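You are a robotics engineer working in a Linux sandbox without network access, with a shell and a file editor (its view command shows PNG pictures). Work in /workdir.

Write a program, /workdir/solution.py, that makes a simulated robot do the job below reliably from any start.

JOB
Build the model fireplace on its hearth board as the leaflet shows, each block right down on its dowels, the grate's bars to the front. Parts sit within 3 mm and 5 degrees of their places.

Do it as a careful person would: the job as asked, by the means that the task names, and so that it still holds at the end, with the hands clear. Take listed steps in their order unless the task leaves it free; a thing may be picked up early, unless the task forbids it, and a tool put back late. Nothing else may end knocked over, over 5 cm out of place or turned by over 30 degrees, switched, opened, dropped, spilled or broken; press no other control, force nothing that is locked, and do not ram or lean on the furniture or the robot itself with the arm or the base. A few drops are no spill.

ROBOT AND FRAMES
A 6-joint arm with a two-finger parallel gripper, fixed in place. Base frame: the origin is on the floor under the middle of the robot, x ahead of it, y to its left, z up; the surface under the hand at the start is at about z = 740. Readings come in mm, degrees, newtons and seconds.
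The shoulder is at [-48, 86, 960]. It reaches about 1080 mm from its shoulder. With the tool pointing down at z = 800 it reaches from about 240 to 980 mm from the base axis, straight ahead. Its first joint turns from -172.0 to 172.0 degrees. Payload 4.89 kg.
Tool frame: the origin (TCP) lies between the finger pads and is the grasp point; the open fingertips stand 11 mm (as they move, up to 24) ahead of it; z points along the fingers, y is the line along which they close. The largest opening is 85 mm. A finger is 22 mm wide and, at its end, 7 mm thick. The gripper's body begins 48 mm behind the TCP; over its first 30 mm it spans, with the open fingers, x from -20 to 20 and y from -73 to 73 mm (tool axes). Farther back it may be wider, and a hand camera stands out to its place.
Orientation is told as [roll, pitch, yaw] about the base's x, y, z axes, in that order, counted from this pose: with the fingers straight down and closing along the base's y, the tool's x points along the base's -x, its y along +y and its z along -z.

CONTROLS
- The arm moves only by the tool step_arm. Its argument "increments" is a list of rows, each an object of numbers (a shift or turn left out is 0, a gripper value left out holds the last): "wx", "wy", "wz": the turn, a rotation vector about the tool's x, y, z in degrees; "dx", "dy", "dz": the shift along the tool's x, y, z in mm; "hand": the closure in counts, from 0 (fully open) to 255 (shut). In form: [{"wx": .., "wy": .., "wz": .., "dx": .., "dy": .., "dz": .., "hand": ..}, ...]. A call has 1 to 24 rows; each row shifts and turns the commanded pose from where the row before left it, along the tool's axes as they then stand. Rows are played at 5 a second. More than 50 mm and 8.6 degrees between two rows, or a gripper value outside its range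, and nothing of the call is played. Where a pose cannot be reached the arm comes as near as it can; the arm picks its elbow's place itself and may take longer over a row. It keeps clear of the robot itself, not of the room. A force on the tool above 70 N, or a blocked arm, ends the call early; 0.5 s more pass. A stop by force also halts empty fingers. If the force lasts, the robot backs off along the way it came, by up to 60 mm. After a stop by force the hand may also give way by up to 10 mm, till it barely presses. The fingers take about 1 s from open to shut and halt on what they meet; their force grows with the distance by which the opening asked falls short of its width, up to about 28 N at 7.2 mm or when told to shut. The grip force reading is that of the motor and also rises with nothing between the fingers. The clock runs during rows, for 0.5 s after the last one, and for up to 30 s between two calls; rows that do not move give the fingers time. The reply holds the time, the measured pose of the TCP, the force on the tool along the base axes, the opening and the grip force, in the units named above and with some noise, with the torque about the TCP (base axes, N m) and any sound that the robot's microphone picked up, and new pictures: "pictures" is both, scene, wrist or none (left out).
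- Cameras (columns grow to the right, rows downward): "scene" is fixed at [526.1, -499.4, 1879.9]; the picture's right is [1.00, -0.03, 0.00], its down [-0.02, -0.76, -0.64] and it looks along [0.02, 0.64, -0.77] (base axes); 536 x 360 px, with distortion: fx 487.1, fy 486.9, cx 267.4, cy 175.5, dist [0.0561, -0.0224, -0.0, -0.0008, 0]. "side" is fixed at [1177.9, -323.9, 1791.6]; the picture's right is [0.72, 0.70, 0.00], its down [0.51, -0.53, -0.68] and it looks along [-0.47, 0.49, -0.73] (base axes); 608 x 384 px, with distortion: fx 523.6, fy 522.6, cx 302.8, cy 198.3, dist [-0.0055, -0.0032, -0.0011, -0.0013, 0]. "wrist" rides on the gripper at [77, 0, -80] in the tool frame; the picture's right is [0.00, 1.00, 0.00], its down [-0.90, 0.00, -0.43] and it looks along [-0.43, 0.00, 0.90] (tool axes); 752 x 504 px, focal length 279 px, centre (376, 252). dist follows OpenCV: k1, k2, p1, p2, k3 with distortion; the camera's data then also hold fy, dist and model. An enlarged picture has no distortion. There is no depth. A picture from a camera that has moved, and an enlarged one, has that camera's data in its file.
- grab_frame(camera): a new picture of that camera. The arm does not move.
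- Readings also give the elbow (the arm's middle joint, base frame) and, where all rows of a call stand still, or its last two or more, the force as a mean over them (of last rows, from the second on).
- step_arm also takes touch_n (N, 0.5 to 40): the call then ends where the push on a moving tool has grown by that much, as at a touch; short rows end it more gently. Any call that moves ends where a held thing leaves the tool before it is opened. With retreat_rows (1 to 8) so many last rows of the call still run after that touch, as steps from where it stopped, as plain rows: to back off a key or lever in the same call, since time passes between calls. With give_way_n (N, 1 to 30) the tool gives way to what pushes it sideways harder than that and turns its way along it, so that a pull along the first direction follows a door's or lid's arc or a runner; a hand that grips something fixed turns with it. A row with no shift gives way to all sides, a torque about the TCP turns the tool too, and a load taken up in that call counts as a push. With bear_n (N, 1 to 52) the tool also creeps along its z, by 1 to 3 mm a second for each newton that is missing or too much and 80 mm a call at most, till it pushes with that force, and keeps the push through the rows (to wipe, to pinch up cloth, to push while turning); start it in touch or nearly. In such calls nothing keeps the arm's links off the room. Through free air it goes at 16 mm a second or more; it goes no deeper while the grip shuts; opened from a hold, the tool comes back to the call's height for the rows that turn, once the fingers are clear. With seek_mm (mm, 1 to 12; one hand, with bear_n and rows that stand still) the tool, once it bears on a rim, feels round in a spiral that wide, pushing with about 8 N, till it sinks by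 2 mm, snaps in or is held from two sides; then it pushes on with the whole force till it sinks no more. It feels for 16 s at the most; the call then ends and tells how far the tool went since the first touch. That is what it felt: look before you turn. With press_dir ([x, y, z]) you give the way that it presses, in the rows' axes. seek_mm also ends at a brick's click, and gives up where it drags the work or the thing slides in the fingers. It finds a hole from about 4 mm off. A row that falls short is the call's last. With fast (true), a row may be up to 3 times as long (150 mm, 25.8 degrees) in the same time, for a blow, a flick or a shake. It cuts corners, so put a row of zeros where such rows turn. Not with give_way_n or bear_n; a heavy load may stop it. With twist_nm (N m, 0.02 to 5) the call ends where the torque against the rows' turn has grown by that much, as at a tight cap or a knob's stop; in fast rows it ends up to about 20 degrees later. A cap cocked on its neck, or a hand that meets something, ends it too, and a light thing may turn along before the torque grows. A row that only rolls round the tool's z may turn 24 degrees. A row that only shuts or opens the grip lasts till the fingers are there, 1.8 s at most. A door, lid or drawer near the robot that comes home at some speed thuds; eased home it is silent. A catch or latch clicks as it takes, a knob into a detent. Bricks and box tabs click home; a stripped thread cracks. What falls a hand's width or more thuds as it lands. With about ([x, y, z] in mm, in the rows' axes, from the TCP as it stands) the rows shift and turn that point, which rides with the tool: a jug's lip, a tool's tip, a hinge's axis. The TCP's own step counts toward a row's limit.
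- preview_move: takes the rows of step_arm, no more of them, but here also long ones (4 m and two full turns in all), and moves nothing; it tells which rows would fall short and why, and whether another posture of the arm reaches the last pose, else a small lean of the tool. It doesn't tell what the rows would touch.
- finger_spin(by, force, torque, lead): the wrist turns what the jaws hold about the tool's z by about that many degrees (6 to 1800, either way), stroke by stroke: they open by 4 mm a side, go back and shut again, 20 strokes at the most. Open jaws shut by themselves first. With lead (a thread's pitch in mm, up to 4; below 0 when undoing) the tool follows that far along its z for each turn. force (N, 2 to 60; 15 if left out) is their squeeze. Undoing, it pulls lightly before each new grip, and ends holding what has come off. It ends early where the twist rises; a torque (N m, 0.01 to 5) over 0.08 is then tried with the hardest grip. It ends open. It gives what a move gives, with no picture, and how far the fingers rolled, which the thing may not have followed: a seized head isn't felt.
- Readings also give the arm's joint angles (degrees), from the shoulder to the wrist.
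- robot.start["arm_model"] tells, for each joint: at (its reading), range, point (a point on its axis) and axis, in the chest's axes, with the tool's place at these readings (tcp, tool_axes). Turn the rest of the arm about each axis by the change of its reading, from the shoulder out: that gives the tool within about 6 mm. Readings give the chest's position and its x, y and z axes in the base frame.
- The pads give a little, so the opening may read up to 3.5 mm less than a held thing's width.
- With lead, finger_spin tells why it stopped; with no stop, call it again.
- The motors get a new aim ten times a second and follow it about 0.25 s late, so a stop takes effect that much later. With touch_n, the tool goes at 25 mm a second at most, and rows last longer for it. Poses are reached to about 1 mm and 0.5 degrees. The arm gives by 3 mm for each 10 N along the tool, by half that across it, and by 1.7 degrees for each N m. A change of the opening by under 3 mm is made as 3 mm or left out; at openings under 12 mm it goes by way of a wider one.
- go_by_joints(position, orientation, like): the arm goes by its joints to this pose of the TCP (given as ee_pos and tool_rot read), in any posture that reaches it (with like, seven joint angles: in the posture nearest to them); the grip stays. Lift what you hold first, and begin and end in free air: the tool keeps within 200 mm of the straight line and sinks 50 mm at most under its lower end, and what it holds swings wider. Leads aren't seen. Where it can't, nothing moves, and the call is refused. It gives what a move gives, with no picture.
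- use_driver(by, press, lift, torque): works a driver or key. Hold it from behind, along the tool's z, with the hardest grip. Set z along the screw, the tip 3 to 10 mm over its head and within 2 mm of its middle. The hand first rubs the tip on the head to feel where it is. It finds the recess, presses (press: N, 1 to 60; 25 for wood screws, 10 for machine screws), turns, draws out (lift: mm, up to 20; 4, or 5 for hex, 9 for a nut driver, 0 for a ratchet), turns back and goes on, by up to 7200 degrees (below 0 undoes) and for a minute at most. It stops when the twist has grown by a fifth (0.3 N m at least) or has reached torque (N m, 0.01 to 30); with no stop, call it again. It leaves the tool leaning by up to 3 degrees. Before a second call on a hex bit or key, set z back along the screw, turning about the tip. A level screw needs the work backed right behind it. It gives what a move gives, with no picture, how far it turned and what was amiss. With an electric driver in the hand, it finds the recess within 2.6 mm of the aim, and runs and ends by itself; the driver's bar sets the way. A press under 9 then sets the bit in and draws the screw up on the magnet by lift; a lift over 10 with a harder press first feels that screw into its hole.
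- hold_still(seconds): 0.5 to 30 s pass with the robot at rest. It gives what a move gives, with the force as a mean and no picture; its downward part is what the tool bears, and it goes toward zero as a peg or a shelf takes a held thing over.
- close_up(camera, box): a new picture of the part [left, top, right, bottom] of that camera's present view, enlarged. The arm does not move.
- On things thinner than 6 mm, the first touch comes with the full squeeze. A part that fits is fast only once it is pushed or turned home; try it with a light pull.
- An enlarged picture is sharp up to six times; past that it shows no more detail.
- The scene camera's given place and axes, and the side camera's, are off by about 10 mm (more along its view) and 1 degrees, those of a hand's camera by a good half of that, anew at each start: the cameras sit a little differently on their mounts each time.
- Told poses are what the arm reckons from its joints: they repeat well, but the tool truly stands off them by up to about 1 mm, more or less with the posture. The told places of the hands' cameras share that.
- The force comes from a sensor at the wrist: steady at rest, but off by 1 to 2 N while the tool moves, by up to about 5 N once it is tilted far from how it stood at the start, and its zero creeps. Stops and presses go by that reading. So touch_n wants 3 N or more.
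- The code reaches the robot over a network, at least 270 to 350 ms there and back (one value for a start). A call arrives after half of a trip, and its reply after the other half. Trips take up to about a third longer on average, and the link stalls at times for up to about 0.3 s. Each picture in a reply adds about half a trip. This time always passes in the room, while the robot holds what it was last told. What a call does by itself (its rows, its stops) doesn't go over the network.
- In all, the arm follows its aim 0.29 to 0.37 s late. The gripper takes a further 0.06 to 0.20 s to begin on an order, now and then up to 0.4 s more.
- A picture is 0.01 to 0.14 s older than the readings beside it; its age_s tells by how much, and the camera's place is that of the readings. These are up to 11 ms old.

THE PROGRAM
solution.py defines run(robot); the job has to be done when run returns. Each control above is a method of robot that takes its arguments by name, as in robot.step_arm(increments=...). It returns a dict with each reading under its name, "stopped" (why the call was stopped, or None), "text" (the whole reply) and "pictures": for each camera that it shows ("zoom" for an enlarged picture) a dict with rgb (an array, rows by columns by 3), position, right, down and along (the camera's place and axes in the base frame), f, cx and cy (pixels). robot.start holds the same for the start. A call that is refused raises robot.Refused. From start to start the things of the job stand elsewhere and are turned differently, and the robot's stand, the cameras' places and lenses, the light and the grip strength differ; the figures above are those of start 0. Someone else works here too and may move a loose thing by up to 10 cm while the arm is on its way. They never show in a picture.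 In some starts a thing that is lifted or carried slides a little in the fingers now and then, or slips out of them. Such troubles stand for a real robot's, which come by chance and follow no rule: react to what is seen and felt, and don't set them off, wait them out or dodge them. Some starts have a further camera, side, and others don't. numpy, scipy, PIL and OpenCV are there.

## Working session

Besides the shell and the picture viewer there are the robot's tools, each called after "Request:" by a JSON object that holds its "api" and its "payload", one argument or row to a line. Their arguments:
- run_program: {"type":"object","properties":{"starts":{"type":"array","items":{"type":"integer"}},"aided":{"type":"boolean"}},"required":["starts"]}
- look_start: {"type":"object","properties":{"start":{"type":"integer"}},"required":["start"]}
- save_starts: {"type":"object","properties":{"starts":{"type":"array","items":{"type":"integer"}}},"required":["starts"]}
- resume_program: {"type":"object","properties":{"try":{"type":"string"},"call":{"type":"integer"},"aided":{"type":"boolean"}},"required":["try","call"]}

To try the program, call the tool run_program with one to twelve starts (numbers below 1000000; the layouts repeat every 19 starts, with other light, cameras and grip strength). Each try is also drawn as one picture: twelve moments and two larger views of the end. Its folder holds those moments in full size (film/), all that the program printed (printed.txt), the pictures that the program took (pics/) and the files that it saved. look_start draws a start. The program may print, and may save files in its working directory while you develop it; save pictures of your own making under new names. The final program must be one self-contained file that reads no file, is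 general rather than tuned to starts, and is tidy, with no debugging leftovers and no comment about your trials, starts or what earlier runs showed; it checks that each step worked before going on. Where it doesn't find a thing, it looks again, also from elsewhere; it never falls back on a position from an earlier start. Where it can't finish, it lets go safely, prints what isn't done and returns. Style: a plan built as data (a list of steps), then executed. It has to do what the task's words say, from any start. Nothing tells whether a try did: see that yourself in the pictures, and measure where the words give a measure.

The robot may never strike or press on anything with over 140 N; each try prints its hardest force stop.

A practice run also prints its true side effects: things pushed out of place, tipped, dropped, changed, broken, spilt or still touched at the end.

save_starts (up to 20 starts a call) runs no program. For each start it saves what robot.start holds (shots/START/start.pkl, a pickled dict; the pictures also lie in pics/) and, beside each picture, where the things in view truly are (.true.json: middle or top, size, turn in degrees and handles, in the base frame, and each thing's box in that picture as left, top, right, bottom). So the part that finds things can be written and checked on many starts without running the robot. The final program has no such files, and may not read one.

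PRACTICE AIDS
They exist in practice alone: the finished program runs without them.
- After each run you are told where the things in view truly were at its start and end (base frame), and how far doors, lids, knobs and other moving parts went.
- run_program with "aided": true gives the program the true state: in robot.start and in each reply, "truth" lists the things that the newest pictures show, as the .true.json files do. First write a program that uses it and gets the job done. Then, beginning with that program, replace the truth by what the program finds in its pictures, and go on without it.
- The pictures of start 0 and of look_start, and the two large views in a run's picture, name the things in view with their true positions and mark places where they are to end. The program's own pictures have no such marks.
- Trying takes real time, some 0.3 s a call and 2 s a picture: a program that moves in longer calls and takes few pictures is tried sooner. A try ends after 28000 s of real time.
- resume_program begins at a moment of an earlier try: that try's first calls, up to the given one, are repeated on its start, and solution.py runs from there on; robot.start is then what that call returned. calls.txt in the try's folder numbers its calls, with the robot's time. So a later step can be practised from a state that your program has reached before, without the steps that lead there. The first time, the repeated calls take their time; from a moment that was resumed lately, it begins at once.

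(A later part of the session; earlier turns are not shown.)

```bash
cd /workdir; cat src/30_arm.py src/40_vision.py
```

```text
# ---------------------------------------------------------------- the arm

OPEN = 85.2
CAMERA = np.array([76.0, 0.0, -81.0])
CAMERA_HOUSING = Boxes.of(box(46, 99, -24, 24, -135, -64))


def tip_length(width):
    """How far the fingertips stand ahead of the TCP at an opening."""
    return float(np.interp(width, [0, 18, 35, 45, 55, 65, 75, OPEN],
                           [24.0, 24.3, 23.2, 21.9, 20.0, 17.7, 14.7, 11.0]))


@functools.lru_cache(maxsize=None)
def hand_shape(shut, wide):
    """The gripper in the tool's frame, as the fingers go between two openings."""
    tip, back, inner, outer = tip_length(shut), tip_length(wide), shut / 2, wide / 2
    knuckle = np.interp(wide, [0, 30, 65, OPEN], [64, 68, 71, 77])
    finger = [box(-11, 11, inner, outer + 7.5, back - 20, tip),
              box(-9, 9, inner, outer + 13, back - 37, tip - 12),
              box(-20, 20, inner, outer + 31, -60, tip - 37)]
    body = [box(-24, 24, -knuckle, knuckle, -110, -48), box(-66, 46, -46, 46, -290, -78)]
    fingers = [Solid("hand", corners(b), pose(rz=turn)) for b in finger for turn in (0, 180)]
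    return Kind("hand", (0, 0, 0), fingers + [Solid("hand", corners(b)) for b in body])


class Kinematics:
    """Closed-form posture of the arm, with its lengths taken from the robot's own model."""

    def __init__(self, start):
        model = start["arm_model"]
        points, axes = np.array(model["point"]) + start["chest position"], np.array(model["axis"])
        self.origin = points[0]
        self.upper, self.fore = (np.linalg.norm(np.cross(points[a] - points[b], axes[1]))
                                 for a, b in [(1, 3), (3, 4)])
        self.link = (points[6] - points[5]) @ -axes[5]
        self.offset = (points[5] - points[0]) @ axes[1]
        self.tool = (np.array(start["ee_pos"]) - points[5]) @ axes[6]
        self.roll_limit = model["range"][6][1] - 3.0

    def posture(self, t):
        """The first and last joints' angles and the places of the others; None if out of reach."""
        wrist = t[:3, 3] - self.tool * t[:3, 2]
        rel = wrist - self.origin
        radius = np.hypot(rel[0], rel[1])
        if radius < 2 * self.offset:
            return None
        turn = np.arctan2(rel[1], rel[0]) - np.arcsin(self.offset / radius)
        across = np.array([-np.sin(turn), np.cos(turn), 0.0])
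        if abs(across @ t[:3, 2]) > 0.87:
            return None
        link = unit(np.cross(t[:3, 2], across))
        reach = wrist - self.link * link - self.offset * across - self.origin
        length = np.linalg.norm(reach)
        roll = np.degrees(np.arctan2(link @ t[:3, 1], -link @ t[:3, 0]))
        if not 280 < length < self.upper + self.fore - 5 or abs(roll) > self.roll_limit:
            return None
        along = (self.upper ** 2 - self.fore ** 2 + length ** 2) / (2 * length)
        elbow = (along * reach + np.sqrt(self.upper ** 2 - along ** 2) * np.cross(reach, across)) / length
        return dict(turn=np.degrees(turn), roll=roll, across=across, joints=[
            self.origin + elbow, self.origin + reach, wrist - self.link * link, wrist])

    def links(self, t):
        """Boxes round the forearm, the wrist and the camera; None if the pose is out of reach."""
        posture = self.posture(t)
        if posture is None:
            return None
        poses, halves = np.tile(np.eye(4), (3, 1, 1)), np.full((3, 3), 58.0)
        for k, (a, b) in enumerate(itertools.pairwise(posture["joints"])):
            along = unit(b - a)
            side = unit(np.cross(along, posture["across"] if k != 1 else [0, 0, 1]))
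            poses[k, :3] = np.stack([along, side, np.cross(along, side), (a + b) / 2], 1)
            halves[k, 0] += np.linalg.norm(b - a) / 2
        return Boxes.joined([Boxes(poses, halves), CAMERA_HOUSING.at(t)])

    def span(self, a, b):
        """Two poses as rows for tool_poses, turned the way round that the last joint allows."""
        ends = [self.posture(a), self.posture(b)]
        first = np.r_[a[:3, 3], tool_angles(a)]
        change = np.r_[b[:3, 3] - a[:3, 3], wrapped(tool_angles(b) - first[3:])]
        if None not in ends:
            wanted = (ends[1]["turn"] - ends[1]["roll"]) - (ends[0]["turn"] - ends[0]["roll"])
            change[3] = wanted + wrapped(change[3] - wanted)
        return np.array([first, first + change])

    @staticmethod
    def rows(stops, step):
        """How many of the arm's rows it takes from each stop to the next."""
        change = np.diff(stops, axis=0)
        return np.maximum(np.linalg.norm(change[:, :3], axis=1) / step, np.abs(change[:, 3:]).sum(1) / 8.2)

    def through(self, stops, step):
        """Evenly spaced poses through rows for tool_poses; None if any is out of reach."""
        marks = np.r_[0, np.cumsum(self.rows(stops, step) + 1e-6)]
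        evenly = np.linspace(0, marks[-1], int(marks[-1]) + 2)[1:]
        path = list(tool_poses(np.stack([np.interp(evenly, marks, column) for column in stops.T], 1)))
        return path if all(self.posture(t) for t in path) else None

    def sweep(self, a, b, step=40.0):
        return self.through(self.span(a, b), step)


class Arm:
    """Turns poses into rows, and keeps track of the commanded pose and of the grip."""

    def __init__(self, robot):
        self.robot = robot
        self.kinematics = Kinematics(robot.start)
        self.reading = robot.start
        self.aim = self.at

    @property
    def at(self):
        roll, pitch, yaw = self.reading["tool_rot"]
        return tool_pose(self.reading["ee_pos"], yaw, -pitch, roll)

    @property
    def width(self):
        return self.reading["width"]

    def _call(self, rows, **options):
        try:
            self.reading = self.robot.step_arm(increments=rows, **options)
        except self.robot.Refused as refusal:
            raise Trouble(f"a move was refused: {refusal}") from refusal
        return self.reading["stopped"]

    def play(self, path, **options):
        """Go through the poses. Returns why the arm stopped early, or None."""
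        start = self.aim
        for first in range(0, len(path), 24):
            chunk = path[first:first + 24]
            steps = [numbers(inverse(a) @ b) for a, b in zip([self.aim] + chunk, chunk)]
            rows = [dict(zip(("dx", "dy", "dz", "wx", "wy", "wz"), map(float, s))) for s in steps]
            stopped = self._call(rows, **options)
            if stopped or apart(chunk[-1], self.at)[0] > 20:
                self.aim = self.at
                return stopped or "the arm fell short"
            self.aim = chunk[-1]
        drift = numbers(inverse(self.aim) @ self.at)
        self.aim = self.aim @ pose(*(drift * min(0.4, apart(start, self.aim)[0] / 300)))
        return None

    def line(self, target, step=40.0):
        path = self.kinematics.sweep(self.aim, target, step)
        if path is None:
            raise Trouble("a pose is out of reach")
        return path

    def follow(self, path):
        """Go through poses in free air."""
        if path is None:
            raise Trouble("there is no free way for the hand")
        stopped = self.play(path)
        if stopped:
            raise Trouble(stopped)

    def go(self, target, step=40.0):
        self.follow(self.line(target, step))

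    def lower(self, depth, force=4.0, step=1.0):
        """Go straight down till the push has grown by a force. Returns whether it did."""
        start, before = self.aim, self.at
        stopped = self.play(self.line(raised(start, -depth), step), touch_n=force)
        if stopped:
            self.aim = raised(start, self.at[2, 3] - before[2, 3])
        elif self.at[2, 3] > self.aim[2, 3] + 1.5:
            self.go(raised(self.aim, self.at[2, 3] - self.aim[2, 3]))
        return bool(stopped)

    def settle(self, target):
        """Come down exactly to a pose, making up on the last few mm for the play in the joints."""
        path = self.line(raised(target, 3), 3)
        for height in (3, 2, 1, 0):
            stopped = self.play(path, touch_n=8)
            if stopped:
                raise Trouble(stopped)
            error = numbers(inverse(self.at) @ raised(target, height))
            path = [raised(self.aim @ pose(*(0.8 * error)), -1)]

    def set_width(self, width):
        counts = int(np.clip(round((OPEN - width) * 255 / OPEN), 0, 255))
        self._call([dict(hand=counts)])


# ---------------------------------------------------------------- pictures

def log_colour(rgb, blur=0.8):
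    logs = np.log(cv2.GaussianBlur(rgb.astype(np.float32), (0, 0), blur) + 8)
    yellow = logs[..., 1] - logs[..., 2]
    return np.dstack([yellow, logs[..., 0] - logs[..., 1] - 0.42 * yellow, logs[..., 1]])


def shades(colour):
    """Colours in units that mix in a straight line across a blurred edge."""
    yellow, red, light = np.moveaxis(np.asarray(colour, np.float32), -1, 0)
    r, g, b = np.exp(light + red + 0.42 * yellow), np.exp(light), np.exp(light - yellow)
    return np.stack([(g - b) / 0.1, (r - g - 0.42 * (g - b)) / 0.08, g / 0.25], -1)


def disc(size):
    return cv2.getStructuringElement(cv2.MORPH_ELLIPSE, (size, size))


@dataclass
class Camera:
    """What is learnt about the wrist camera: its mount's error, its lens and the table's colour."""

    mount: np.ndarray = field(default_factory=lambda: np.eye(4))
    zoom: float = 0.9985
    wood: np.ndarray = None

    def learn_wood(self, pictures):
        colours = np.vstack([log_colour(p["rgb"])[::4, ::4].reshape(-1, 3) for p in pictures])
        wood = (colours[:, 0] > 0.22) & (np.abs(colours[:, 1]) < 0.13) & (colours[:, 2] > 4.3)
        if wood.mean() < 0.02:
            raise Trouble("the table is not in sight")
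        self.wood = np.median(colours[wood], axis=0)


class View:
    """A wrist picture, with the hand as it stood."""

    def __init__(self, camera, picture, hand=None):
        self.camera = camera
        self.hand = hand
        self.focal = picture["f"]
        self.centre = np.array([picture["cx"], picture["cy"]]) - 0.5
        self.shape = np.array(picture["rgb"].shape[1::-1])
        left, _, right = np.linalg.svd(np.stack([picture[k] for k in ("right", "down", "along")], 1))
        self.told = pose(*picture["position"])
        self.told[:3, :3] = left @ right
        self.colour = (log_colour(picture["rgb"]) - camera.wood).astype(np.float32)
        self.shades = shades(self.colour)

    @property
    def pose(self):
        return self.told @ self.camera.mount

    def pixels(self, points):
        seen = apply(inverse(self.pose), points)
        return seen[..., :2] / np.maximum(seen[..., 2:], 1.0) * self.focal * self.camera.zoom + self.centre

    def rays(self, pixels):
        flat = (pixels - self.centre) / (self.focal * self.camera.zoom)
        return unit(np.c_[flat, np.ones(len(flat))]) @ self.pose[:3, :3].T

    def shows(self, pixels, border=0):
        return ((pixels >= border) & (pixels <= self.shape - 1 - border)).all(-1)

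    def scale(self, point):
        """Pixels to a mm at a point."""
        return self.focal / max(apply(inverse(self.pose), point)[2], 1.0)

    @staticmethod
    def sample(image, pixels, outside=0):
        grid = pixels.reshape(len(pixels), -1, 2).astype(np.float32)
        found = cv2.remap(image, grid, None, cv2.INTER_LINEAR, borderValue=(outside,) * 4)
        return found.reshape(pixels.shape[:-1] + image.shape[2:])

    def bare_table(self):
        """The pixels that show the table top."""
        yellow, red, light = cv2.split(self.colour)
        wood = (np.abs(yellow) < 0.12) & (np.abs(red) < 0.06) & (light > -0.7)
        if wood.mean() > 0.1:
            yellow, red, light = (c - np.median(c[wood]) for c in (yellow, red, light))
        size = 2 * int(self.focal / 65) + 1
        groove = cv2.morphologyEx(light, cv2.MORPH_BLACKHAT, disc(size))
        glare = 0.45 * np.maximum(light, 0)
        other = (yellow < -0.12 - glare) | (yellow > 0.4) | (red > 0.13) | (light < -0.95) | (groove > 0.14)
        return 1 - cv2.morphologyEx(other.astype(np.uint8), cv2.MORPH_CLOSE, disc(size))

    def silhouette(self, things):
        mask = np.zeros(self.shape[::-1], np.uint8)
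        back = inverse(self.pose)
        for thing in things:
            for solid in thing.kind.solids:
                points = apply(back @ thing.pose, solid.points)
                near, far = points[points[:, 2] < 20], points[points[:, 2] >= 20]
                if len(far):
                    share = (20 - near[:, None, 2:]) / (far[:, 2:] - near[:, None, 2:])
                    cut = (near[:, None] + share * (far - near[:, None])).reshape(-1, 3)
                    pixels = self.pixels(apply(self.pose, np.vstack([far, cut])))
                    cv2.fillConvexPoly(mask, cv2.convexHull(pixels.round().astype(np.int32)), 1)
        return mask

    def unexplained(self, things):
        """The pixels that show neither the bare table, which comes first, nor any of the things."""
        table, *others = things
        size = 2 * int(self.focal / 130) + 1
        known = cv2.dilate(self.silhouette(others + ([self.hand] if self.hand else [])), disc(size))
        return cv2.erode(self.silhouette([table]), disc(3 * size)) & (1 - known) & (1 - self.bare_table)

    def cast(self, pixels, things):
        """The solid that each pixel shows (None for the background), and how far off it is."""
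        rays = self.rays(pixels)
        nearest = np.full(len(rays), np.inf)
        solids = np.full(len(rays), None)
        low, high = pixels.min(0), pixels.max(0)
        for thing in things + ([self.hand] if self.hand else []):
            outline = self.pixels(thing.points)
            if (outline.max(0) < low).any() or (outline.min(0) > high).any():
                continue
            back = inverse(thing.pose)
            origin, turned_rays = apply(back, self.pose[:3, 3]), rays @ back[:3, :3].T
            for solid in thing.kind.solids:
                depth = solid.hit(origin, turned_rays)
                solids[depth < nearest] = solid
                nearest = np.minimum(nearest, depth)
        return solids, nearest

    def edges(self, blur):
        """For each pixel how clear an edge it lies on, and that edge's direction at twice its angle."""
        smooth = cv2.GaussianBlur(self.colour * np.float32([2, 2, 1]), (0, 0), blur)
        across, down = (cv2.Sobel(smooth, -1, dx, 1 - dx, scale=blur / 8) for dx in (1, 0))
        both = np.dstack([(across ** 2 - down ** 2).sum(2), 2 * (across * down).sum(2)])
        strength = np.sqrt(np.linalg.norm(both, axis=2, keepdims=True))
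        return both / (strength + 1e-6) / (strength + 0.05)

    def lines(self):
        return self.edges(self.focal / 280)


def finishes(solids):
    return np.array([s.finish if s else "stone" for s in solids])


def shades_of(solids):
    return shades([FINISH[name] for name in finishes(solids)])


@dataclass
class Outline:
    """Points on a part's visible edges, and where the picture shows those edges."""

    view: View
    points: np.ndarray
    normals: np.ndarray
    contrast: np.ndarray
    hollow: np.ndarray
    marks: np.ndarray = None
    found: np.ndarray = None

    @classmethod
    def of(cls, view, thing, others):
        points, normals, owners = [], [], []
        spacing = np.clip(max(thing.kind.size) * view.scale(thing.middle) / 6, 3, 7)
        for solid in thing.kind.solids:
            pixels = view.pixels(apply(thing.pose, solid.points))
            ring = cv2.convexHull(pixels.astype(np.float32), returnPoints=False)[:, 0]
            sides = pixels[np.roll(ring, -1)] - pixels[ring]
            counts = np.linalg.norm(sides, axis=1) / (1.5 if solid.finish == "hole" else spacing)
            due = np.cumsum(np.minimum(counts, 24)).round().astype(int)
            for a, b, along, count in zip(ring, np.roll(ring, -1), sides, np.diff(due, prepend=0)):
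                share = (np.arange(count)[:, None] + 0.5) / max(count, 1)
                points += list(solid.points[a] + share * (solid.points[b] - solid.points[a]))
                normals += [unit(np.array([along[1], -along[0]]))] * count
                owners += [solid] * count
        points, normals = np.reshape(points, (-1, 3)), np.reshape(normals, (-1, 2))
        pixels = view.pixels(apply(thing.pose, points))
        keep = view.shows(pixels, 3)
        if not keep.any():
            return cls(view, points[keep], normals[keep], points[keep], keep[keep])
        beside = np.vstack([pixels - 0.8 * normals, pixels + 1.5 * normals])
        inner, outer = np.split(view.cast(beside, [thing] + others)[0], 2)
        contrast = shades_of(outer) - shades_of(inner)
        keep &= (inner == np.array(owners)) & (finishes(outer) != "hand")
        keep &= np.linalg.norm(contrast, axis=1) > 1.2
        return cls(view, points[keep], normals[keep], contrast[keep], finishes(inner)[keep] == "hole")

    def search(self, at, reach):
        """Look along each normal for the change of colour that is due there; a hole may be light or dark."""
        pixels = self.view.pixels(apply(at, self.points))
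        steps = np.arange(-np.ceil(reach) - 1, np.ceil(reach) + 1.5)
        tangents = self.normals[:, ::-1] * [1, -1]
        grid = (pixels[:, None, None] + steps[:, None, None] * self.normals[:, None, None]
                + np.array([-1.0, 0.0, 1.0])[:, None] * tangents[:, None, None])
        colour = View.sample(self.view.shades, grid, np.nan).mean(2)
        profile = np.einsum("nsc,nc->ns", colour, unit(self.contrast))
        rise = np.nan_to_num(profile[:, 2:] - profile[:, :-2])
        rise /= np.linalg.norm(self.contrast, axis=1, keepdims=True)
        rise[self.hollow] = 2 * np.abs(rise[self.hollow])
        best = np.argmax(rise * np.exp(-0.7 * (steps[1:-1] / reach) ** 2), axis=1)
        best = np.clip(best, 1, rise.shape[1] - 2)
        before, peak, after = (rise[np.arange(len(best)), best + k] for k in (-1, 0, 1))
        bend = np.minimum(before - 2 * peak + after, -1e-6)
        offset = steps[best + 1] + np.clip(0.5 * (before - after) / bend, -1, 1)
        self.marks = pixels + offset[:, None] * self.normals
        self.found = (peak > 0.12) & (peak >= before) & (peak >= after)

    def misfit(self, at):
        """How far the found edges lie from the part's edges, in pixels."""
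        error = ((self.view.pixels(apply(at, self.points)) - self.marks) * self.normals).sum(1)
        return error[self.found]


def outlines(views, thing, others, reach):
    """The thing's outline in each view that shows it, sought within reach (mm)."""
    seen = [Outline.of(view, thing, others) for view in views]
    seen = [o for o in seen if len(o.points) >= 6]
    for outline in seen:
        outline.search(thing.pose, max(reach * outline.view.scale(thing.middle), 2.5))
    return seen


def support(seen, thing, tolerance):
    """The share of the due edges that the pictures show within tolerance (mm)."""
    near = sum((np.abs(o.misfit(thing.pose)) < max(1.2, tolerance * o.view.scale(thing.middle))).sum()
               for o in seen)
    return near / max(sum(len(o.points) for o in seen), 12)


def solve(errors, spread, softness):
    """Robust Gauss-Newton for a few numbers, each held near zero by its spread."""
    values = np.zeros(len(spread))
    for _ in range(5):
        now = errors(values)
        slope = np.stack([(errors(values + step) - now) / 1e-3 for step in 1e-3 * np.eye(len(spread))], 1)
        weight = 1 / (softness ** 2 + now ** 2)
        hold = 1 / np.square(spread)
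        values -= np.linalg.solve((slope.T * weight) @ slope + np.diag(hold),
                                  (slope.T * weight) @ now + hold * values)
    return values


ON_TABLE = (10, 10, 0, 0, 0, 15)


def fit(views, thing, others, reaches=(6, 3, 1.5, 0.8), freedom=ON_TABLE, axes=np.eye(3)):
    """The thing moved onto its edges in the views, and how well they bear it out.

    freedom tells how far it may shift along and turn about the given axes.
    """
    free = np.flatnonzero(freedom)
    pivot = pose(*thing.middle)
    pivot[:3, :3] = axes
    held = inverse(pivot) @ thing.pose
    total = np.zeros(6)

    def placed(change):
        values = total.copy()
        values[free] += change
        return pivot @ pose(*values) @ held

    for reach in reaches:
        seen = outlines(views, thing, others, reach)
        if sum(o.found.sum() for o in seen) < 8:
            return thing, 0.0
        softness = max(0.5, reach * np.mean([o.view.scale(thing.middle) for o in seen]) / 4)
        total[free] += solve(lambda change: np.concatenate([o.misfit(placed(change)) for o in seen]),
                             np.array(freedom, float)[free], softness)
        thing = Thing(thing.kind, placed(0.0))
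    reach = max(reaches[-1], 1.5)
    return thing, support(outlines(views, thing, others, reach), thing, 0.6 * reach)


def calibrate(camera, views, hearth, others, rise):
    """Fit the camera's mount and the hearth's pose, its height within rise, to several views."""
    seen = []
    for reach in (16, 10, 6, 3, 1.5, 1, 0.8):
        seen = outlines(views, hearth, others, reach)
        if len(seen) < 3:
            return hearth, 0.0
        mount, zoom, at = camera.mount, camera.zoom, hearth.pose

        def errors(change):
            camera.mount, camera.zoom = mount @ pose(*change[:6]), zoom + change[6] / 100
            hearth.pose = at @ pose(*change[7:10], rz=change[10])
            return np.concatenate([o.misfit(hearth.pose) for o in seen])

        errors(solve(errors, [5, 5, 8, 0.6, 0.6, 0.6, 0.02, 10, 10, rise, 3],
                     max(0.5, reach / 2)))
    return hearth, support(seen, hearth, 0.5)


PALM = np.cos(np.radians(63))


class Imprint:
    """The edges that a part shows as it is gripped; by them it is followed in the fingers."""

    def __init__(self, view, part):
        edges = view.edges(1.5)
        strength = np.linalg.norm(edges, axis=2)
        fingers = Thing(Kind("fingers", (0, 0, 0), view.hand.kind.solids[:6]), view.hand.pose)
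        inside = cv2.dilate(view.silhouette([part]), disc(9)) > cv2.dilate(view.silhouette([fingers]), disc(5))
        peaks = inside & (strength >= cv2.dilate(strength, disc(5))) & (strength > 0.25)
        pixels = np.argwhere(peaks)[np.argsort(-strength[peaks])[:600], ::-1].astype(float)
        pixels = pixels[view.rays(pixels) @ view.hand.pose[:3, 2] > PALM]
        if len(pixels) < 30:
            raise Trouble(f"the {part.kind.name} can't be seen in the fingers")
        inward = unit(view.pixels(part.middle) - pixels)
        depth = np.full(len(pixels), np.inf)
        for step in range(0, 12, 2):
            depth = np.where(np.isinf(depth), view.cast(pixels + step * inward, [part])[1], depth)
        pixels, depth = pixels[np.isfinite(depth)], depth[np.isfinite(depth)]
        self.points = apply(inverse(view.hand.pose), view.pose[:3, 3] + view.rays(pixels) * depth[:, None])
        self.edges = View.sample(edges, pixels)
        self.rig = inverse(view.pose) @ view.hand.pose
        middle = self.points.mean(0)
        sight = middle - inverse(self.rig)[:3, 3]
        self.frame = pose(*middle, ry=np.degrees(np.arctan2(sight[0], sight[2])))

    def slides(self, values):
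        """Shifts across and along the line of sight and turns between the pads, as poses of the tool."""
        turns = {angle: pose(ry=angle) for angle in np.unique(values[:, 2])}
        poses = np.array([turns[angle] for angle in values[:, 2]])
        poses[:, [0, 2], 3] = values[:, :2]
        return self.frame @ poses @ inverse(self.frame)

    def likeness(self, view, edges, values, stride=1):
        """How well a view shows the imprint after each slide; the grip's own picture would give 1."""
        poses = view.pose @ self.rig @ self.slides(values)
        points = self.points[::stride] @ poses[:, :3, :3].transpose(0, 2, 1) + poses[:, None, :3, 3]
        found = View.sample(edges, view.pixels(points))
        return (found * self.edges[::stride]).sum((1, 2)) / np.square(self.edges[::stride]).sum()

    def slide(self, view):
        """How the part has moved along the pads, in the tool's frame, and how sure that is."""
        sharp = view.edges(1.5)
        grid = np.array(list(itertools.product(np.arange(-8, 12, 0.5), np.arange(-9, 16, 1.5), range(-14, 15))))
        rough = self.likeness(view, cv2.GaussianBlur(sharp, (0, 0), 2.5), grid, 1 + len(self.points) // 200)
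        best = np.vstack([np.zeros(3), grid[np.argsort(-rough)[:12]]])
        around = np.array(list(itertools.product((0, -1, 1), (0, -3, 3), (0, -2, 2))))
        for step in (0.2, 0.2, 0.2, 0.1, 0.1, 0.1, 0.05, 0.05, 0.025, 0.025):
            tried = best[:, None] + step * around
            scores = self.likeness(view, sharp, tried.reshape(-1, 3)).reshape(len(best), -1)
            best = tried[np.arange(len(best)), scores.argmax(1)]
        still = self.likeness(view, sharp, np.zeros((1, 3)))[0]
        slide = self.slides(best)[scores.max(1).argmax()] if scores.max() > 1.08 * still else np.eye(4)
        return slide, scores.max()
```

```bash
cd /workdir; cat src/45_search.py src/50_room.py
```

```text
# ---------------------------------------------------------------- finding things

SURE, CLEAR = 0.5, 0.6


class Grid:
    """A level grid round a frame's origin, onto which pictures are laid at any height."""

    def __init__(self, frame, length, depth, cell):
        self.cell = cell
        self.shape = int(length / cell), int(depth / cell)
        self.frame = frame @ pose(-length / 2, -depth / 2)

    def lay(self, view, image, height=0.0, outside=0):
        seen = inverse(view.pose) @ raised(self.frame, height)
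        focal = view.focal * view.camera.zoom
        lens = np.array([[focal, 0, view.centre[0]], [0, focal, view.centre[1]], [0, 0, 1]])
        warp = lens @ (seen[:3, [0, 1, 3]] * [self.cell, self.cell, 1])
        return cv2.warpPerspective(image.astype(np.float32), warp, self.shape, borderValue=outside,
                                   flags=cv2.INTER_NEAREST | cv2.WARP_INVERSE_MAP)

    def place(self, column, row, turn):
        return self.frame @ pose(column * self.cell, row * self.cell, rz=turn)

    def outline(self, mask):
        """The pose, length and width of the least rectangle round a mask."""
        (column, row), (length, width), turn = cv2.minAreaRect(cv2.findNonZero(mask.astype(np.uint8)))
        if length < width:
            length, width, turn = width, length, turn + 90
        return self.place(column, row, turn), (length + 1) * self.cell, (width + 1) * self.cell

    def rectangles(self, area, length, width, count, rim=np.inf, edges=None):
        """The poses at which a rectangle, or its rim alone, best fits a map of areas and one of edges."""
        reach = int((np.hypot(length, width) / 2 + 12) / self.cell)
        x, y = np.mgrid[-reach:reach + 1, -reach:reach + 1][::-1] * self.cell
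        turns = np.arange(0, 180, np.clip(300 / max(length, width), 2, 15))
        size = [fft.next_fast_len(n + reach) for n in area.shape]
        maps = [fft.fft2(m, size) for m in ([area] if edges is None else [area, edges])]
        best, turn = np.zeros((2, *area.shape), np.float32)
        for angle in turns:
            c, s = np.cos(np.radians(angle)), np.sin(np.radians(angle))
            along, across = np.abs(c * x + s * y) - length / 2, np.abs(c * y - s * x) - width / 2
            out = np.maximum(along, across)
            inner, outer, line = (out < -1) & (out > -rim), (out > 2) & (out < 9), np.exp(-(out / self.cell) ** 2)
            kernels = [inner / inner.sum() - 0.6 * outer / outer.sum(),
                       2 * line / line.sum() * np.sign(along - across) * complex(c, -s) ** 2]
            score = fft.ifft2(sum(m * fft.fft2(k.astype(np.complex64), size) for m, k in zip(maps, kernels)))
            score = score.real[reach:, reach:][:area.shape[0], :area.shape[1]]
            turn[score > best] = angle
            best = np.maximum(best, score)
        for _ in range(count):
            _, score, _, (column, row) = cv2.minMaxLoc(best)
            if score > 0.25:
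                yield self.place(column, row, turn[row, column])
            cv2.circle(best, (column, row), int((min(length, width) / 4 + 4) / self.cell), 0, -1)


def blobs(mask, least):
    """The connected pieces of a mask with at least so many cells, the largest first."""
    count, labels, stats, _ = cv2.connectedComponentsWithStats(mask.astype(np.uint8))
    areas = stats[:, cv2.CC_STAT_AREA]
    return [labels == k for k in sorted(range(1, count), key=lambda k: -areas[k]) if areas[k] >= least]


def find_table(views, height):
    """The table and the walls round it, from the wood that the views show."""
    grid = Grid(pose(400, 0, height), 2400, 2400, 4.0)
    votes = sum(grid.lay(view, view.bare_table) for view in views)
    pieces = blobs(cv2.morphologyEx(np.uint8(votes > 0), cv2.MORPH_OPEN, disc(21)), 1500)
    if not pieces:
        raise Trouble("the table is not in sight")
    at, length, depth = grid.outline(np.any(pieces, axis=0))
    if at[:3, 1] @ at[:3, 3] < 0:
        at = at @ pose(rz=180)
    return [Thing(kind, at) for kind in furniture(length, depth)]


def best_views(views, point, count):
    """The views that show a point largest and most nearly from above."""
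    showing = [v for v in views if v.shows(v.pixels(point), 15)]
    return sorted(showing, key=lambda v: -v.scale(point) * unit(v.pose[:3, 3] - point)[2] ** 4)[:count]


def find_hearth(views, table, kind):
    """The hearth board by its red rim, and its front by the slab that lies on it."""
    grid = Grid(table.pose, *table.kind.size[:2], 4.0)
    fits = []
    for view in views:
        rim = (view.colour[..., 1] > 0.06) & (view.colour[..., 0] > -0.05)
        for at in grid.rectangles(grid.lay(view, rim, HEARTH.size[2]), *HEARTH.size[:2], 1, rim=20):
            fits += [fit([view], Thing(kind, at @ pose(rz=turn)), [table], (10, 6, 3, 1.5),
                         (10, 10, 8, 1, 1, 5)) for turn in (0, 180)]
    hearth, sure = max(fits, key=lambda f: f[1], default=(None, 0))
    if sure < SURE:
        raise Trouble("the hearth board is not in sight")
    return Thing(kind, pose(*hearth.pose[:2, 3], table.pose[2, 3], rz=heading(hearth.pose[:, 0])))


class Survey:
    """What stands on the table, from the space that the views leave when the bare top is cut away."""

    def __init__(self, views, known, earlier):
        self.views, self.known, self.earlier = views, list(known), earlier
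        self.table = known[0]
        self.grid = Grid(self.table.pose, *self.table.kind.size[:2], 2.0)
        self.heights = np.zeros(self.grid.shape[::-1])
        standing = np.ones(self.heights.shape, bool)
        bare = [cv2.erode(view.bare_table, disc(3)) for view in views]
        for height in itertools.chain(range(4, 88, 4), range(88, 200, 12)):
            for view, mask in zip(views, bare):
                standing &= self.grid.lay(view, mask, height) == 0
            self.heights[standing] = height

    def unexplained(self, height):
        """For each cell, how many views show something unknown at a height."""
        return sum(self.grid.lay(v, v.unexplained(self.known), height) for v in self.views)

    def layer(self, height, beside):
        """At a height: the share of the views that show something unknown, and their edges there."""
        area, edges, count = 0, 0, 0.5
        for view in self.views:
            free = 1 - view.silhouette(beside + [view.hand])
            laid = self.grid.lay(view, np.dstack([view.lines, view.unexplained(self.known), free]), height)
            turn = np.exp(2j * np.radians(heading(view.pose[:3, 0] @ self.grid.frame[:3, :3])))
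            edges = edges + (laid[..., 0] - 1j * laid[..., 1]) * laid[..., 3] * np.complex64(turn)
            area, count = area + laid[..., 2], count + laid[..., 3]
        return area / count, edges / count

    def match(self, kind, guesses, least=SURE, count=3, reaches=(6, 3, 1.5, 1)):
        """The guess that the pictures bear out best, fitted to them; None if they bear out none."""
        things = [t for t in self.earlier if t.kind is kind] + [Thing(kind, at) for at in guesses]
        fits = [fit(best_views(self.views, t.middle, count), t, self.known, reaches) for t in things]
        taken = Boxes.joined([t.boxes for t in self.known[2:]])
        for thing, sure in sorted(fits, key=lambda f: -f[1]):
            if sure > least and thing.boxes.gap(taken) > -4:
                note_sure(thing, sure)
                self.known.append(thing)
                return thing
        return None

    def guesses(self, kind, rest):
        """Where a part that lies in a given way may be, by the face that is then on top."""
        length, width, height = np.ptp(apply(rest, corners(kind.body)), axis=0)
        alike = 360 // len(kind.turns) if abs(rest[2, 2]) > 0.99 else 360
        area, edges = self.layer(height, self.known[2:])
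        return [at @ pose(rz=turn) @ rest for at in self.grid.rectangles(area, length, width, 3, edges=edges)
                for turn in range(0, alike, 180 if abs(length - width) > 8 else 90)]

    def find(self, kind):
        """A part that stands upright."""
        return self.match(kind, self.guesses(kind, kind.rests[0]), CLEAR)

    def find_fallen(self, kind):
        """A part that lies in any way."""
        return self.match(kind, [at for rest in kind.rests for at in self.guesses(kind, rest)], count=5)

    def find_fixtures(self):
        """The roll of tape, and the leaflet by the front of its foot, as the table behind it can't be seen."""
        length, depth, _ = LEAFLET.size
        feet = [at @ pose(rz=turn) @ pose(y=depth / 4) for turn in (0, 180)
                for at in self.grid.rectangles(np.float32(self.heights > 0), length, depth / 2, 3)]
        self.match(LEAFLET, feet, SURE, 8, (14, 8, 4))
        self.match(TAPE, self.guesses(TAPE, np.eye(4)), SURE, 3, (14, 8, 4, 2))

    def leftovers(self, views=2):
        """The spots where at least so many views show something unknown."""
        unknown = np.uint8((self.heights > 0) & (self.unexplained(6) >= views))
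        return blobs(cv2.morphologyEx(cv2.morphologyEx(unknown, cv2.MORPH_CLOSE, disc(3)), cv2.MORPH_OPEN, disc(5)), 30)

    def clutter(self):
        """Boxes round whatever else stands on the table."""
        solids = []
        for blob in self.leftovers():
            for low, high in [(0, 30), (30, 60), (60, 90), (90, 200)]:
                if (blob & (self.heights > low)).sum() > 20:
                    at, length, width = self.grid.outline(blob & (self.heights > low))
                    solids.append(Solid("stone", corners(block(length + 10, width + 10, high)), at))
        return [Thing(Kind("clutter", (0, 0, 0), solids), np.eye(4))] if solids else []
# ---------------------------------------------------------------- ways through the room

OVER_LOOSE_PARTS = 125.0
CARRY_STEP = 25.0
WAYPOINTS = [(0.1, 0), (0.35, 0), (0.35, 0.5), (0.35, 1), (0.6, 0.6), (0.6, 1), (0.8, 1)]


class Room:
    """What is known to stand where, and the ways of the hand through it."""

    def __init__(self, kinematics):
        self.kinematics = kinematics
        self.table = self.walls = self.hearth = None
        self.fixtures, self.loose = [], []

    def changed(self, without, added=()):
        """The room as it would be with one loose part gone and others come."""
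        room = copy.copy(self)
        room.loose = [t for t in self.loose if t is not without] + list(added)
        return room

    def things(self, *without):
        known = [self.table, self.walls, self.hearth] + self.fixtures + self.loose
        return [t for t in known if t is not None and t not in without]

    def obstacles(self, *without, berth=0.0):
        return Boxes.joined([t.boxes.grown(t.kind.margin + berth * t.kind.berth)
                             for t in self.things(*without)])

    def inside(self, points):
        """How far points lie within the table's edges."""
        local = apply(inverse(self.table.pose), points)
        return (self.table.kind.body[1, :2] - np.abs(local[..., :2])).min(-1)

    def clearance(self, path, shape, obstacles):
        """The least room round the arm and a shape in the tool's frame, over some poses."""
        links = [self.kinematics.links(t) for t in path]
        if None in links:
            return -np.inf
        return Boxes.joined(links + [shape.at(path)]).gap(obstacles)

    def hover(self, at, shape):
        """How far the tool has to rise from a pose to be free to travel; None if it can't."""
        links = self.kinematics.links(at)
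        for berth in (1, 0.5) if links else ():
            obstacles = self.obstacles(berth=berth)
            height = max(Boxes.joined([links, shape.at(at)]).lifts(obstacles).max() + 2, 0) + 15 * (1 - berth)
            if height < 200 and self.clearance([raised(at, height)], shape, obstacles) > 0:
                return height
        return None

    def detours(self, a, b, floor):
        """Ways from a to b as lists of poses that keep over a height: low and straight ones first."""
        front = -self.table.pose[:3, 1]

        def lifted(t, height, back):
            inward = -unit(t[:3, 3] * [1, 1, 0])
            t = moved(t, front * back + [0, 0, max(height - t[2, 3], 0)])
            shifts = (moved(t, inward * pull) for pull in range(0, 200, 20))
            return next((s for s in shifts if self.kinematics.posture(s)), t)

        if min(a[2, 3], b[2, 3]) > floor or apart(a, b)[0] < 130:
            yield [b]
        level = max(a[2, 3], b[2, 3], floor)
        options = itertools.product((0, 30, 60, 100, 150, 210, 280), (0, 50, 110, 180))
        for up, back in sorted(options, key=lambda o: o[0] + 1.2 * o[1]):
            yield [lifted(a, level + up, 0), lifted(a, level + up, back),
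                   lifted(b, level + up, back), lifted(b, level + up, 0), b]
            if back:
                yield [lifted(a, level + up, back), lifted(b, level + up, back), b]

    def route(self, a, b, shape):
        """A free path from a to b, high enough to pass a part that has been moved unseen; None if there is none."""
        for berth in (1, 0.5):
            obstacles = self.obstacles(berth=berth)
            least = min(0, *(self.clearance([t], shape, obstacles) for t in (a, b))) - 0.5
            for stops in self.detours(a, b, self.table.pose[2, 3] + OVER_LOOSE_PARTS):
                path = []
                for first, last in zip([a] + stops, stops):
                    leg = self.kinematics.sweep(first, last, step=35) if first is not last else []
                    if leg is None or self.clearance([first] + leg, shape, obstacles) < max(least, -15 * berth):
                        break
                    path += leg
                else:
                    return path
        return None

    @staticmethod
    def skims(ends, shape, obstacles):
        """Ways by one waypoint, each as low as the shape can pass, as rows for tool_poses."""
        share = np.linspace(0, 1, 16)[:, None]
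        length = np.linalg.norm(ends[1, :2] - ends[0, :2])
        ahead = unit(ends[1, :2] - ends[0, :2] + 1e-6)
        for (along, turned_by), aside in itertools.product(WAYPOINTS, range(-200, 201, 40)):
            via = np.r_[ends[0, :2] + along * length * ahead + aside * ahead[::-1] * [-1, 1],
                        (ends[0] + turned_by * (ends[1] - ends[0]))[2:]]
            stops = np.vstack([ends[0] + share * (via - ends[0]), via + share[1:] * (ends[1] - via)])
            lifts = shape.at(tool_poses(stops)).lifts(obstacles).reshape(len(stops), -1).max(1)
            needed = np.pad(stops[:, 2] + lifts + 2, 1, mode="edge")
            needed = np.max([needed[:-2], needed[1:-1], needed[2:]], axis=0)
            stops[:, 2] = np.maximum(needed, ends[:, 2].min() - 40)
            if stops[:, 2].max() < ends[:, 2].max() + 200:
                yield np.vstack([ends[0], stops, ends[1]])
                stops[len(share):, 2] = np.maximum(stops[len(share):, 2], ends[1, 2])
                yield np.vstack([ends[0], stops, ends[1]])

    def risk(self, stops, load):
        """What harm a part would do by falling, summed along a way."""
        middles = (stops[1:] + stops[:-1]) / 2
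        boxes = load.at(tool_poses(middles))
        centres = boxes.poses[:, :3, 3].reshape(len(middles), -1, 3).mean(1)
        harm = 1 + (centres[:, 2] - self.table.pose[2, 3]) / 40 + np.clip(70 - self.inside(centres), 0, 70) / 3
        for things, weight in [(self.loose + self.fixtures, 6), ([self.hearth], 4)]:
            if things:
                below = boxes.grown(12).lifts(Boxes.joined([t.boxes for t in things])) > -np.inf
                harm += weight * below.reshape(len(middles), -1).any(1)
        return harm @ self.kinematics.rows(stops, CARRY_STEP)

    def carry(self, a, b, hand, load):
        """A path for a held part that keeps low, and over the bare table where it can."""
        shape, ends = Boxes.joined([hand, load, CAMERA_HOUSING]), self.kinematics.span(a, b)
        ways = [(self.risk(stops, load) / berth ** 0.5, stops, berth) for berth in (1, 0.5)
                for stops in self.skims(ends, shape, self.obstacles(berth=berth))]
        for _, stops, berth in sorted(ways, key=lambda way: way[0]):
            path = self.kinematics.through(stops, CARRY_STEP)
            if path and self.clearance(path[1:], shape, self.obstacles(berth=0.4 * berth)) > 0:
                return path
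        return self.route(a, b, shape)


# ---------------------------------------------------------------- grasps

GRIP_PLAY, RELEASE_PLAY = 10, 7
WIDEST = 78.0
PAD = np.array([(x, 0, -z) for x in np.linspace(-10, 10, 9) for z in np.linspace(1, 25, 11)])
TILTS = [0] + [sign * tilt for tilt in (10, 20, 29, 37, 45, 53, 61) for sign in (1, -1)]
MAKESHIFT = 12.0


@dataclass
class Grasp:
    """The tool's pose in a part's frame. If the hand leans as it grips, the part tips into line with it."""

    tool: np.ndarray
    width: float
    cost: float
    lean: float = 0.0

    def hand(self, play=0):
        return hand_shape(round(self.width), min(round(self.width) + play, round(OPEN))).boxes

    def taking(self, part):
        return part.pose @ self.tool @ pose(z=11) @ pose(rx=self.lean) @ pose(z=-11)


@dataclass
class Move:
    """How a part is taken, where it is put down, and how high the hand hovers at each end."""

    part: Thing
    grasp: Grasp
    target: np.ndarray
    lift: float
    drop: float
    cost: float


def pinches(part, axis, turn):
    """The ways to take a part across one of its axes."""
    kind, at = part.kind, part.pose @ pose(rz=turn)
    width, across = kind.size[axis], at[:3, axis]
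    if width > WIDEST or abs(across[2]) > 0.6:
        return
    frame = pose(*part.middle, rz=heading(across) - 90) @ pose(rx=np.degrees(np.arcsin(across[2])))
    half = apply(inverse(frame) @ at, corners(kind.body)).max(0)
    pitch, edge = (8, 9) if part.upright else (np.clip(half[0] / 4, 3, 8), -2)
    reach = max(int((half[0] - edge) // pitch), 0)
    lows = {max(2.2, 2 * half[2] - bite) - half[2] for bite in (26, 18, 12, 8)}
    leans = (0, 6, -6, 11, -11) if half[2] > 3 * half[1] else (0,)
    to_part, to_body = inverse(part.pose) @ frame, inverse(at) @ frame
    for side, tilt in itertools.product((0, 180), TILTS):
        slant = tool_pose((0, 0, 11 * abs(np.sin(np.radians(tilt)))), side, tilt)
        for along, low in itertools.product(pitch * np.arange(-reach, reach + 1), lows):
            tip = moved(slant, [along, 0, low])
            pad = apply(to_body @ tip, PAD)
            touching = ((pad > kind.body[0]) & (pad < kind.body[1])).all(1)
            if touching.mean() > (0.18 if part.upright else 0.12):
                lever = abs(apply(tip, PAD[touching])[:, 0].mean())
                end_in_sight = half[0] - along * (-1 if side else 1) < 95
                cost = touching.mean() ** -0.5 + lever / 25 + abs(tilt) / 20 + (tilt / 40) ** 2
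                for lean in leans:
                    yield Grasp(to_part @ tip @ pose(z=-tip_length(width)), width,
                                cost + abs(lean) / 5 + 0.5 * (not end_in_sight), lean)


def by_dowels(part):
    """The ways to take the lintel by its two dowels, where the hand can't get across it."""
    for side, tilt in itertools.product((90, -90), TILTS):
        height = part.kind.size[2] + 0.4 + 11 * abs(np.sin(np.radians(tilt)))
        corner = 11 * np.sign(tilt) * np.cos(np.radians(tilt))
        tip = pose(rz=side) @ tool_pose((corner, 0, height), 0, tilt)
        yield Grasp(tip @ pose(z=-tip_length(33)), 33, MAKESHIFT + abs(tilt) / 20)


def grasps(part):
    """The ways to take a part as it stands, the firmest first."""
    turns = (0, 30, 60) if len(part.kind.turns) > 2 and part.upright else (0,)
    found = [g for turn in turns for axis in range(3) for g in pinches(part, axis, turn)]
    if part.kind is LINTEL and part.upright:
        found += by_dowels(part)
    return sorted(found, key=lambda g: g.cost)


def hanging(kind, held):
    """Boxes round a part in the fingers, with room for it to slide down in them."""
    return kind.boxes.at([held, pose(z=min(kind.size[2] / 4, 12)) @ held])


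def over_table(room, poses, hand):
    """Which of the tool's poses point down enough, and keep the hand off the table."""
    boxes = Boxes.joined([hand, CAMERA_HOUSING]).at(poses)
    lowest = boxes.poses[:, 2, 3] - (np.abs(boxes.poses[:, 2, :3]) * boxes.halves).sum(1)
    return (poses[:, 2, 2] < -0.45) & (lowest.reshape(len(poses), -1).min(1) > room.table.pose[2, 3] + 2)


def approach(room, part, at, grasp, play):
    """The cost and the height of a straight way down to a part; None if there is none."""
    hand = grasp.hand(play)
    if not over_table(room, at[None], hand)[0] or not room.kinematics.posture(at):
        return None
    obstacles = room.obstacles(room.table)
    if room.clearance([at], hand, obstacles) < 1.2:
        return None
    laden = Boxes.joined([hand, hanging(part.kind, inverse(grasp.tool))])
    heights = [room.hover(at, laden), room.changed(None, [part]).hover(at, hand)]
    if None in heights:
        return None
    gap = room.clearance([raised(at, h) for h in np.arange(9, max(heights), 15)], hand, obstacles)
    return (5 / min(gap, 14), max(heights)) if gap >= 1.2 else None


def plan_move(room, part, targets, limit=np.inf):
    """The best way to take a part and put it at one of the targets, given with their costs."""
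    best, rest = None, room.changed(part)
    ends = np.reshape([t for _, t in targets], (-1, 4, 4))
    for grasp in grasps(part) if targets else []:
        if grasp.cost + 0.7 >= (best.cost if best else limit):
            break
        at = grasp.taking(part)
        fingers = hand_shape(round(grasp.width) + 2, round(grasp.width) + GRIP_PLAY).boxes
        usable = list(itertools.compress(targets, over_table(room, ends @ grasp.tool, grasp.hand(RELEASE_PLAY))))
        if not usable or not room.kinematics.posture(at) or fingers.at(grasp.tool).gap(part.kind.boxes) <= 0:
            continue
        pick = approach(rest, part, at, grasp, GRIP_PLAY)
        for extra, target in usable if pick else []:
            twist = np.ptp(room.kinematics.span(at, target @ grasp.tool)[:, 3]) / 400
            cost, least = grasp.cost + pick[0] + extra + twist, best.cost if best else limit
            put = cost + 0.35 < least and approach(rest, Thing(part.kind, target), target @ grasp.tool,
                                                   grasp, RELEASE_PLAY)
            if put and cost + put[0] < least:
                best = Move(part, grasp, target, pick[1], put[1], cost + put[0])
    return best


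def lying(kind, at):
    """The way to lie on the table that is nearest to a pose, with the middle over the origin."""
    rest = max(kind.all_rests, key=lambda rest: rest[2, :3] @ at[2, :3])
    turn = at[:3, :3] @ rest[:3, :3].T
    return pose(rz=heading([turn[0, 0] + turn[1, 1], turn[1, 0] - turn[0, 1]])) @ rest


def turns_to_go(kind, at):
    """How many quarter turns in the fingers it takes to stand a part up."""
    if abs(at[2, 2]) > 0.7:
        return 0 if at[2, 2] > 0 else 2
    return 1 if kind.size[int(abs(at[2, 0]) > 0.7)] <= WIDEST else 2


def spots(room, part, rests, count=6):
    """Roomy places all over the table for a part to lie in given ways, with their costs; near ones first."""
    grid = apply(room.table.pose, [(x, y, 0) for x in range(-560, 561, 30) for y in range(-180, 181, 30)])
    reach = np.linalg.norm(grid - room.kinematics.origin, axis=1)
    grid = grid[(reach > 430) & (reach < 850) & (room.inside(grid) > 70)]
    obstacles, found = room.obstacles(part, room.table), []
    for rest, turn in itertools.product(rests, range(-135, 181, 45)):
        targets = [moved(pose(rz=turn) @ rest, point) for point in grid]
        gaps = np.array([part.kind.boxes.at(t).gap(obstacles, 90) for t in targets])
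        costs = np.linalg.norm(grid - part.middle, axis=1) / 250 + 30 / np.maximum(gaps, 1) + abs(turn) / 250
        costs[gaps < 20] = np.inf
        for _ in range(count):
            best = costs.argmin()
            if np.isfinite(costs[best]):
                found.append((costs[best], targets[best]))
            costs[np.linalg.norm(grid - grid[best], axis=1) < 100] = np.inf
    return sorted(found, key=lambda f: f[0])


def plan_next(room, part, places):
    """The move that brings a part to one of its places or, as it lies, a quarter turn nearer upright."""
    if part.upright:
        return plan_move(room, part, places, MAKESHIFT)
    better = [rest for rest in part.kind.all_rests if np.abs(rest[2, :3]).max() > 0.999
              and turns_to_go(part.kind, rest) < max(turns_to_go(part.kind, part.pose), 1)]
    return plan_move(room, part, spots(room, part, better))


def plan_shift(room, part, places):
    """The move that lays a part somewhere else, as it is, so that its next move can be made."""
    for cost, target in spots(room, part, [lying(part.kind, part.pose)], 5):
        move = plan_move(room, part, [(cost, target)])
        there = Thing(part.kind, target)
        if move and plan_next(room.changed(part, [there]), there, places):
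            return move
    return None
```

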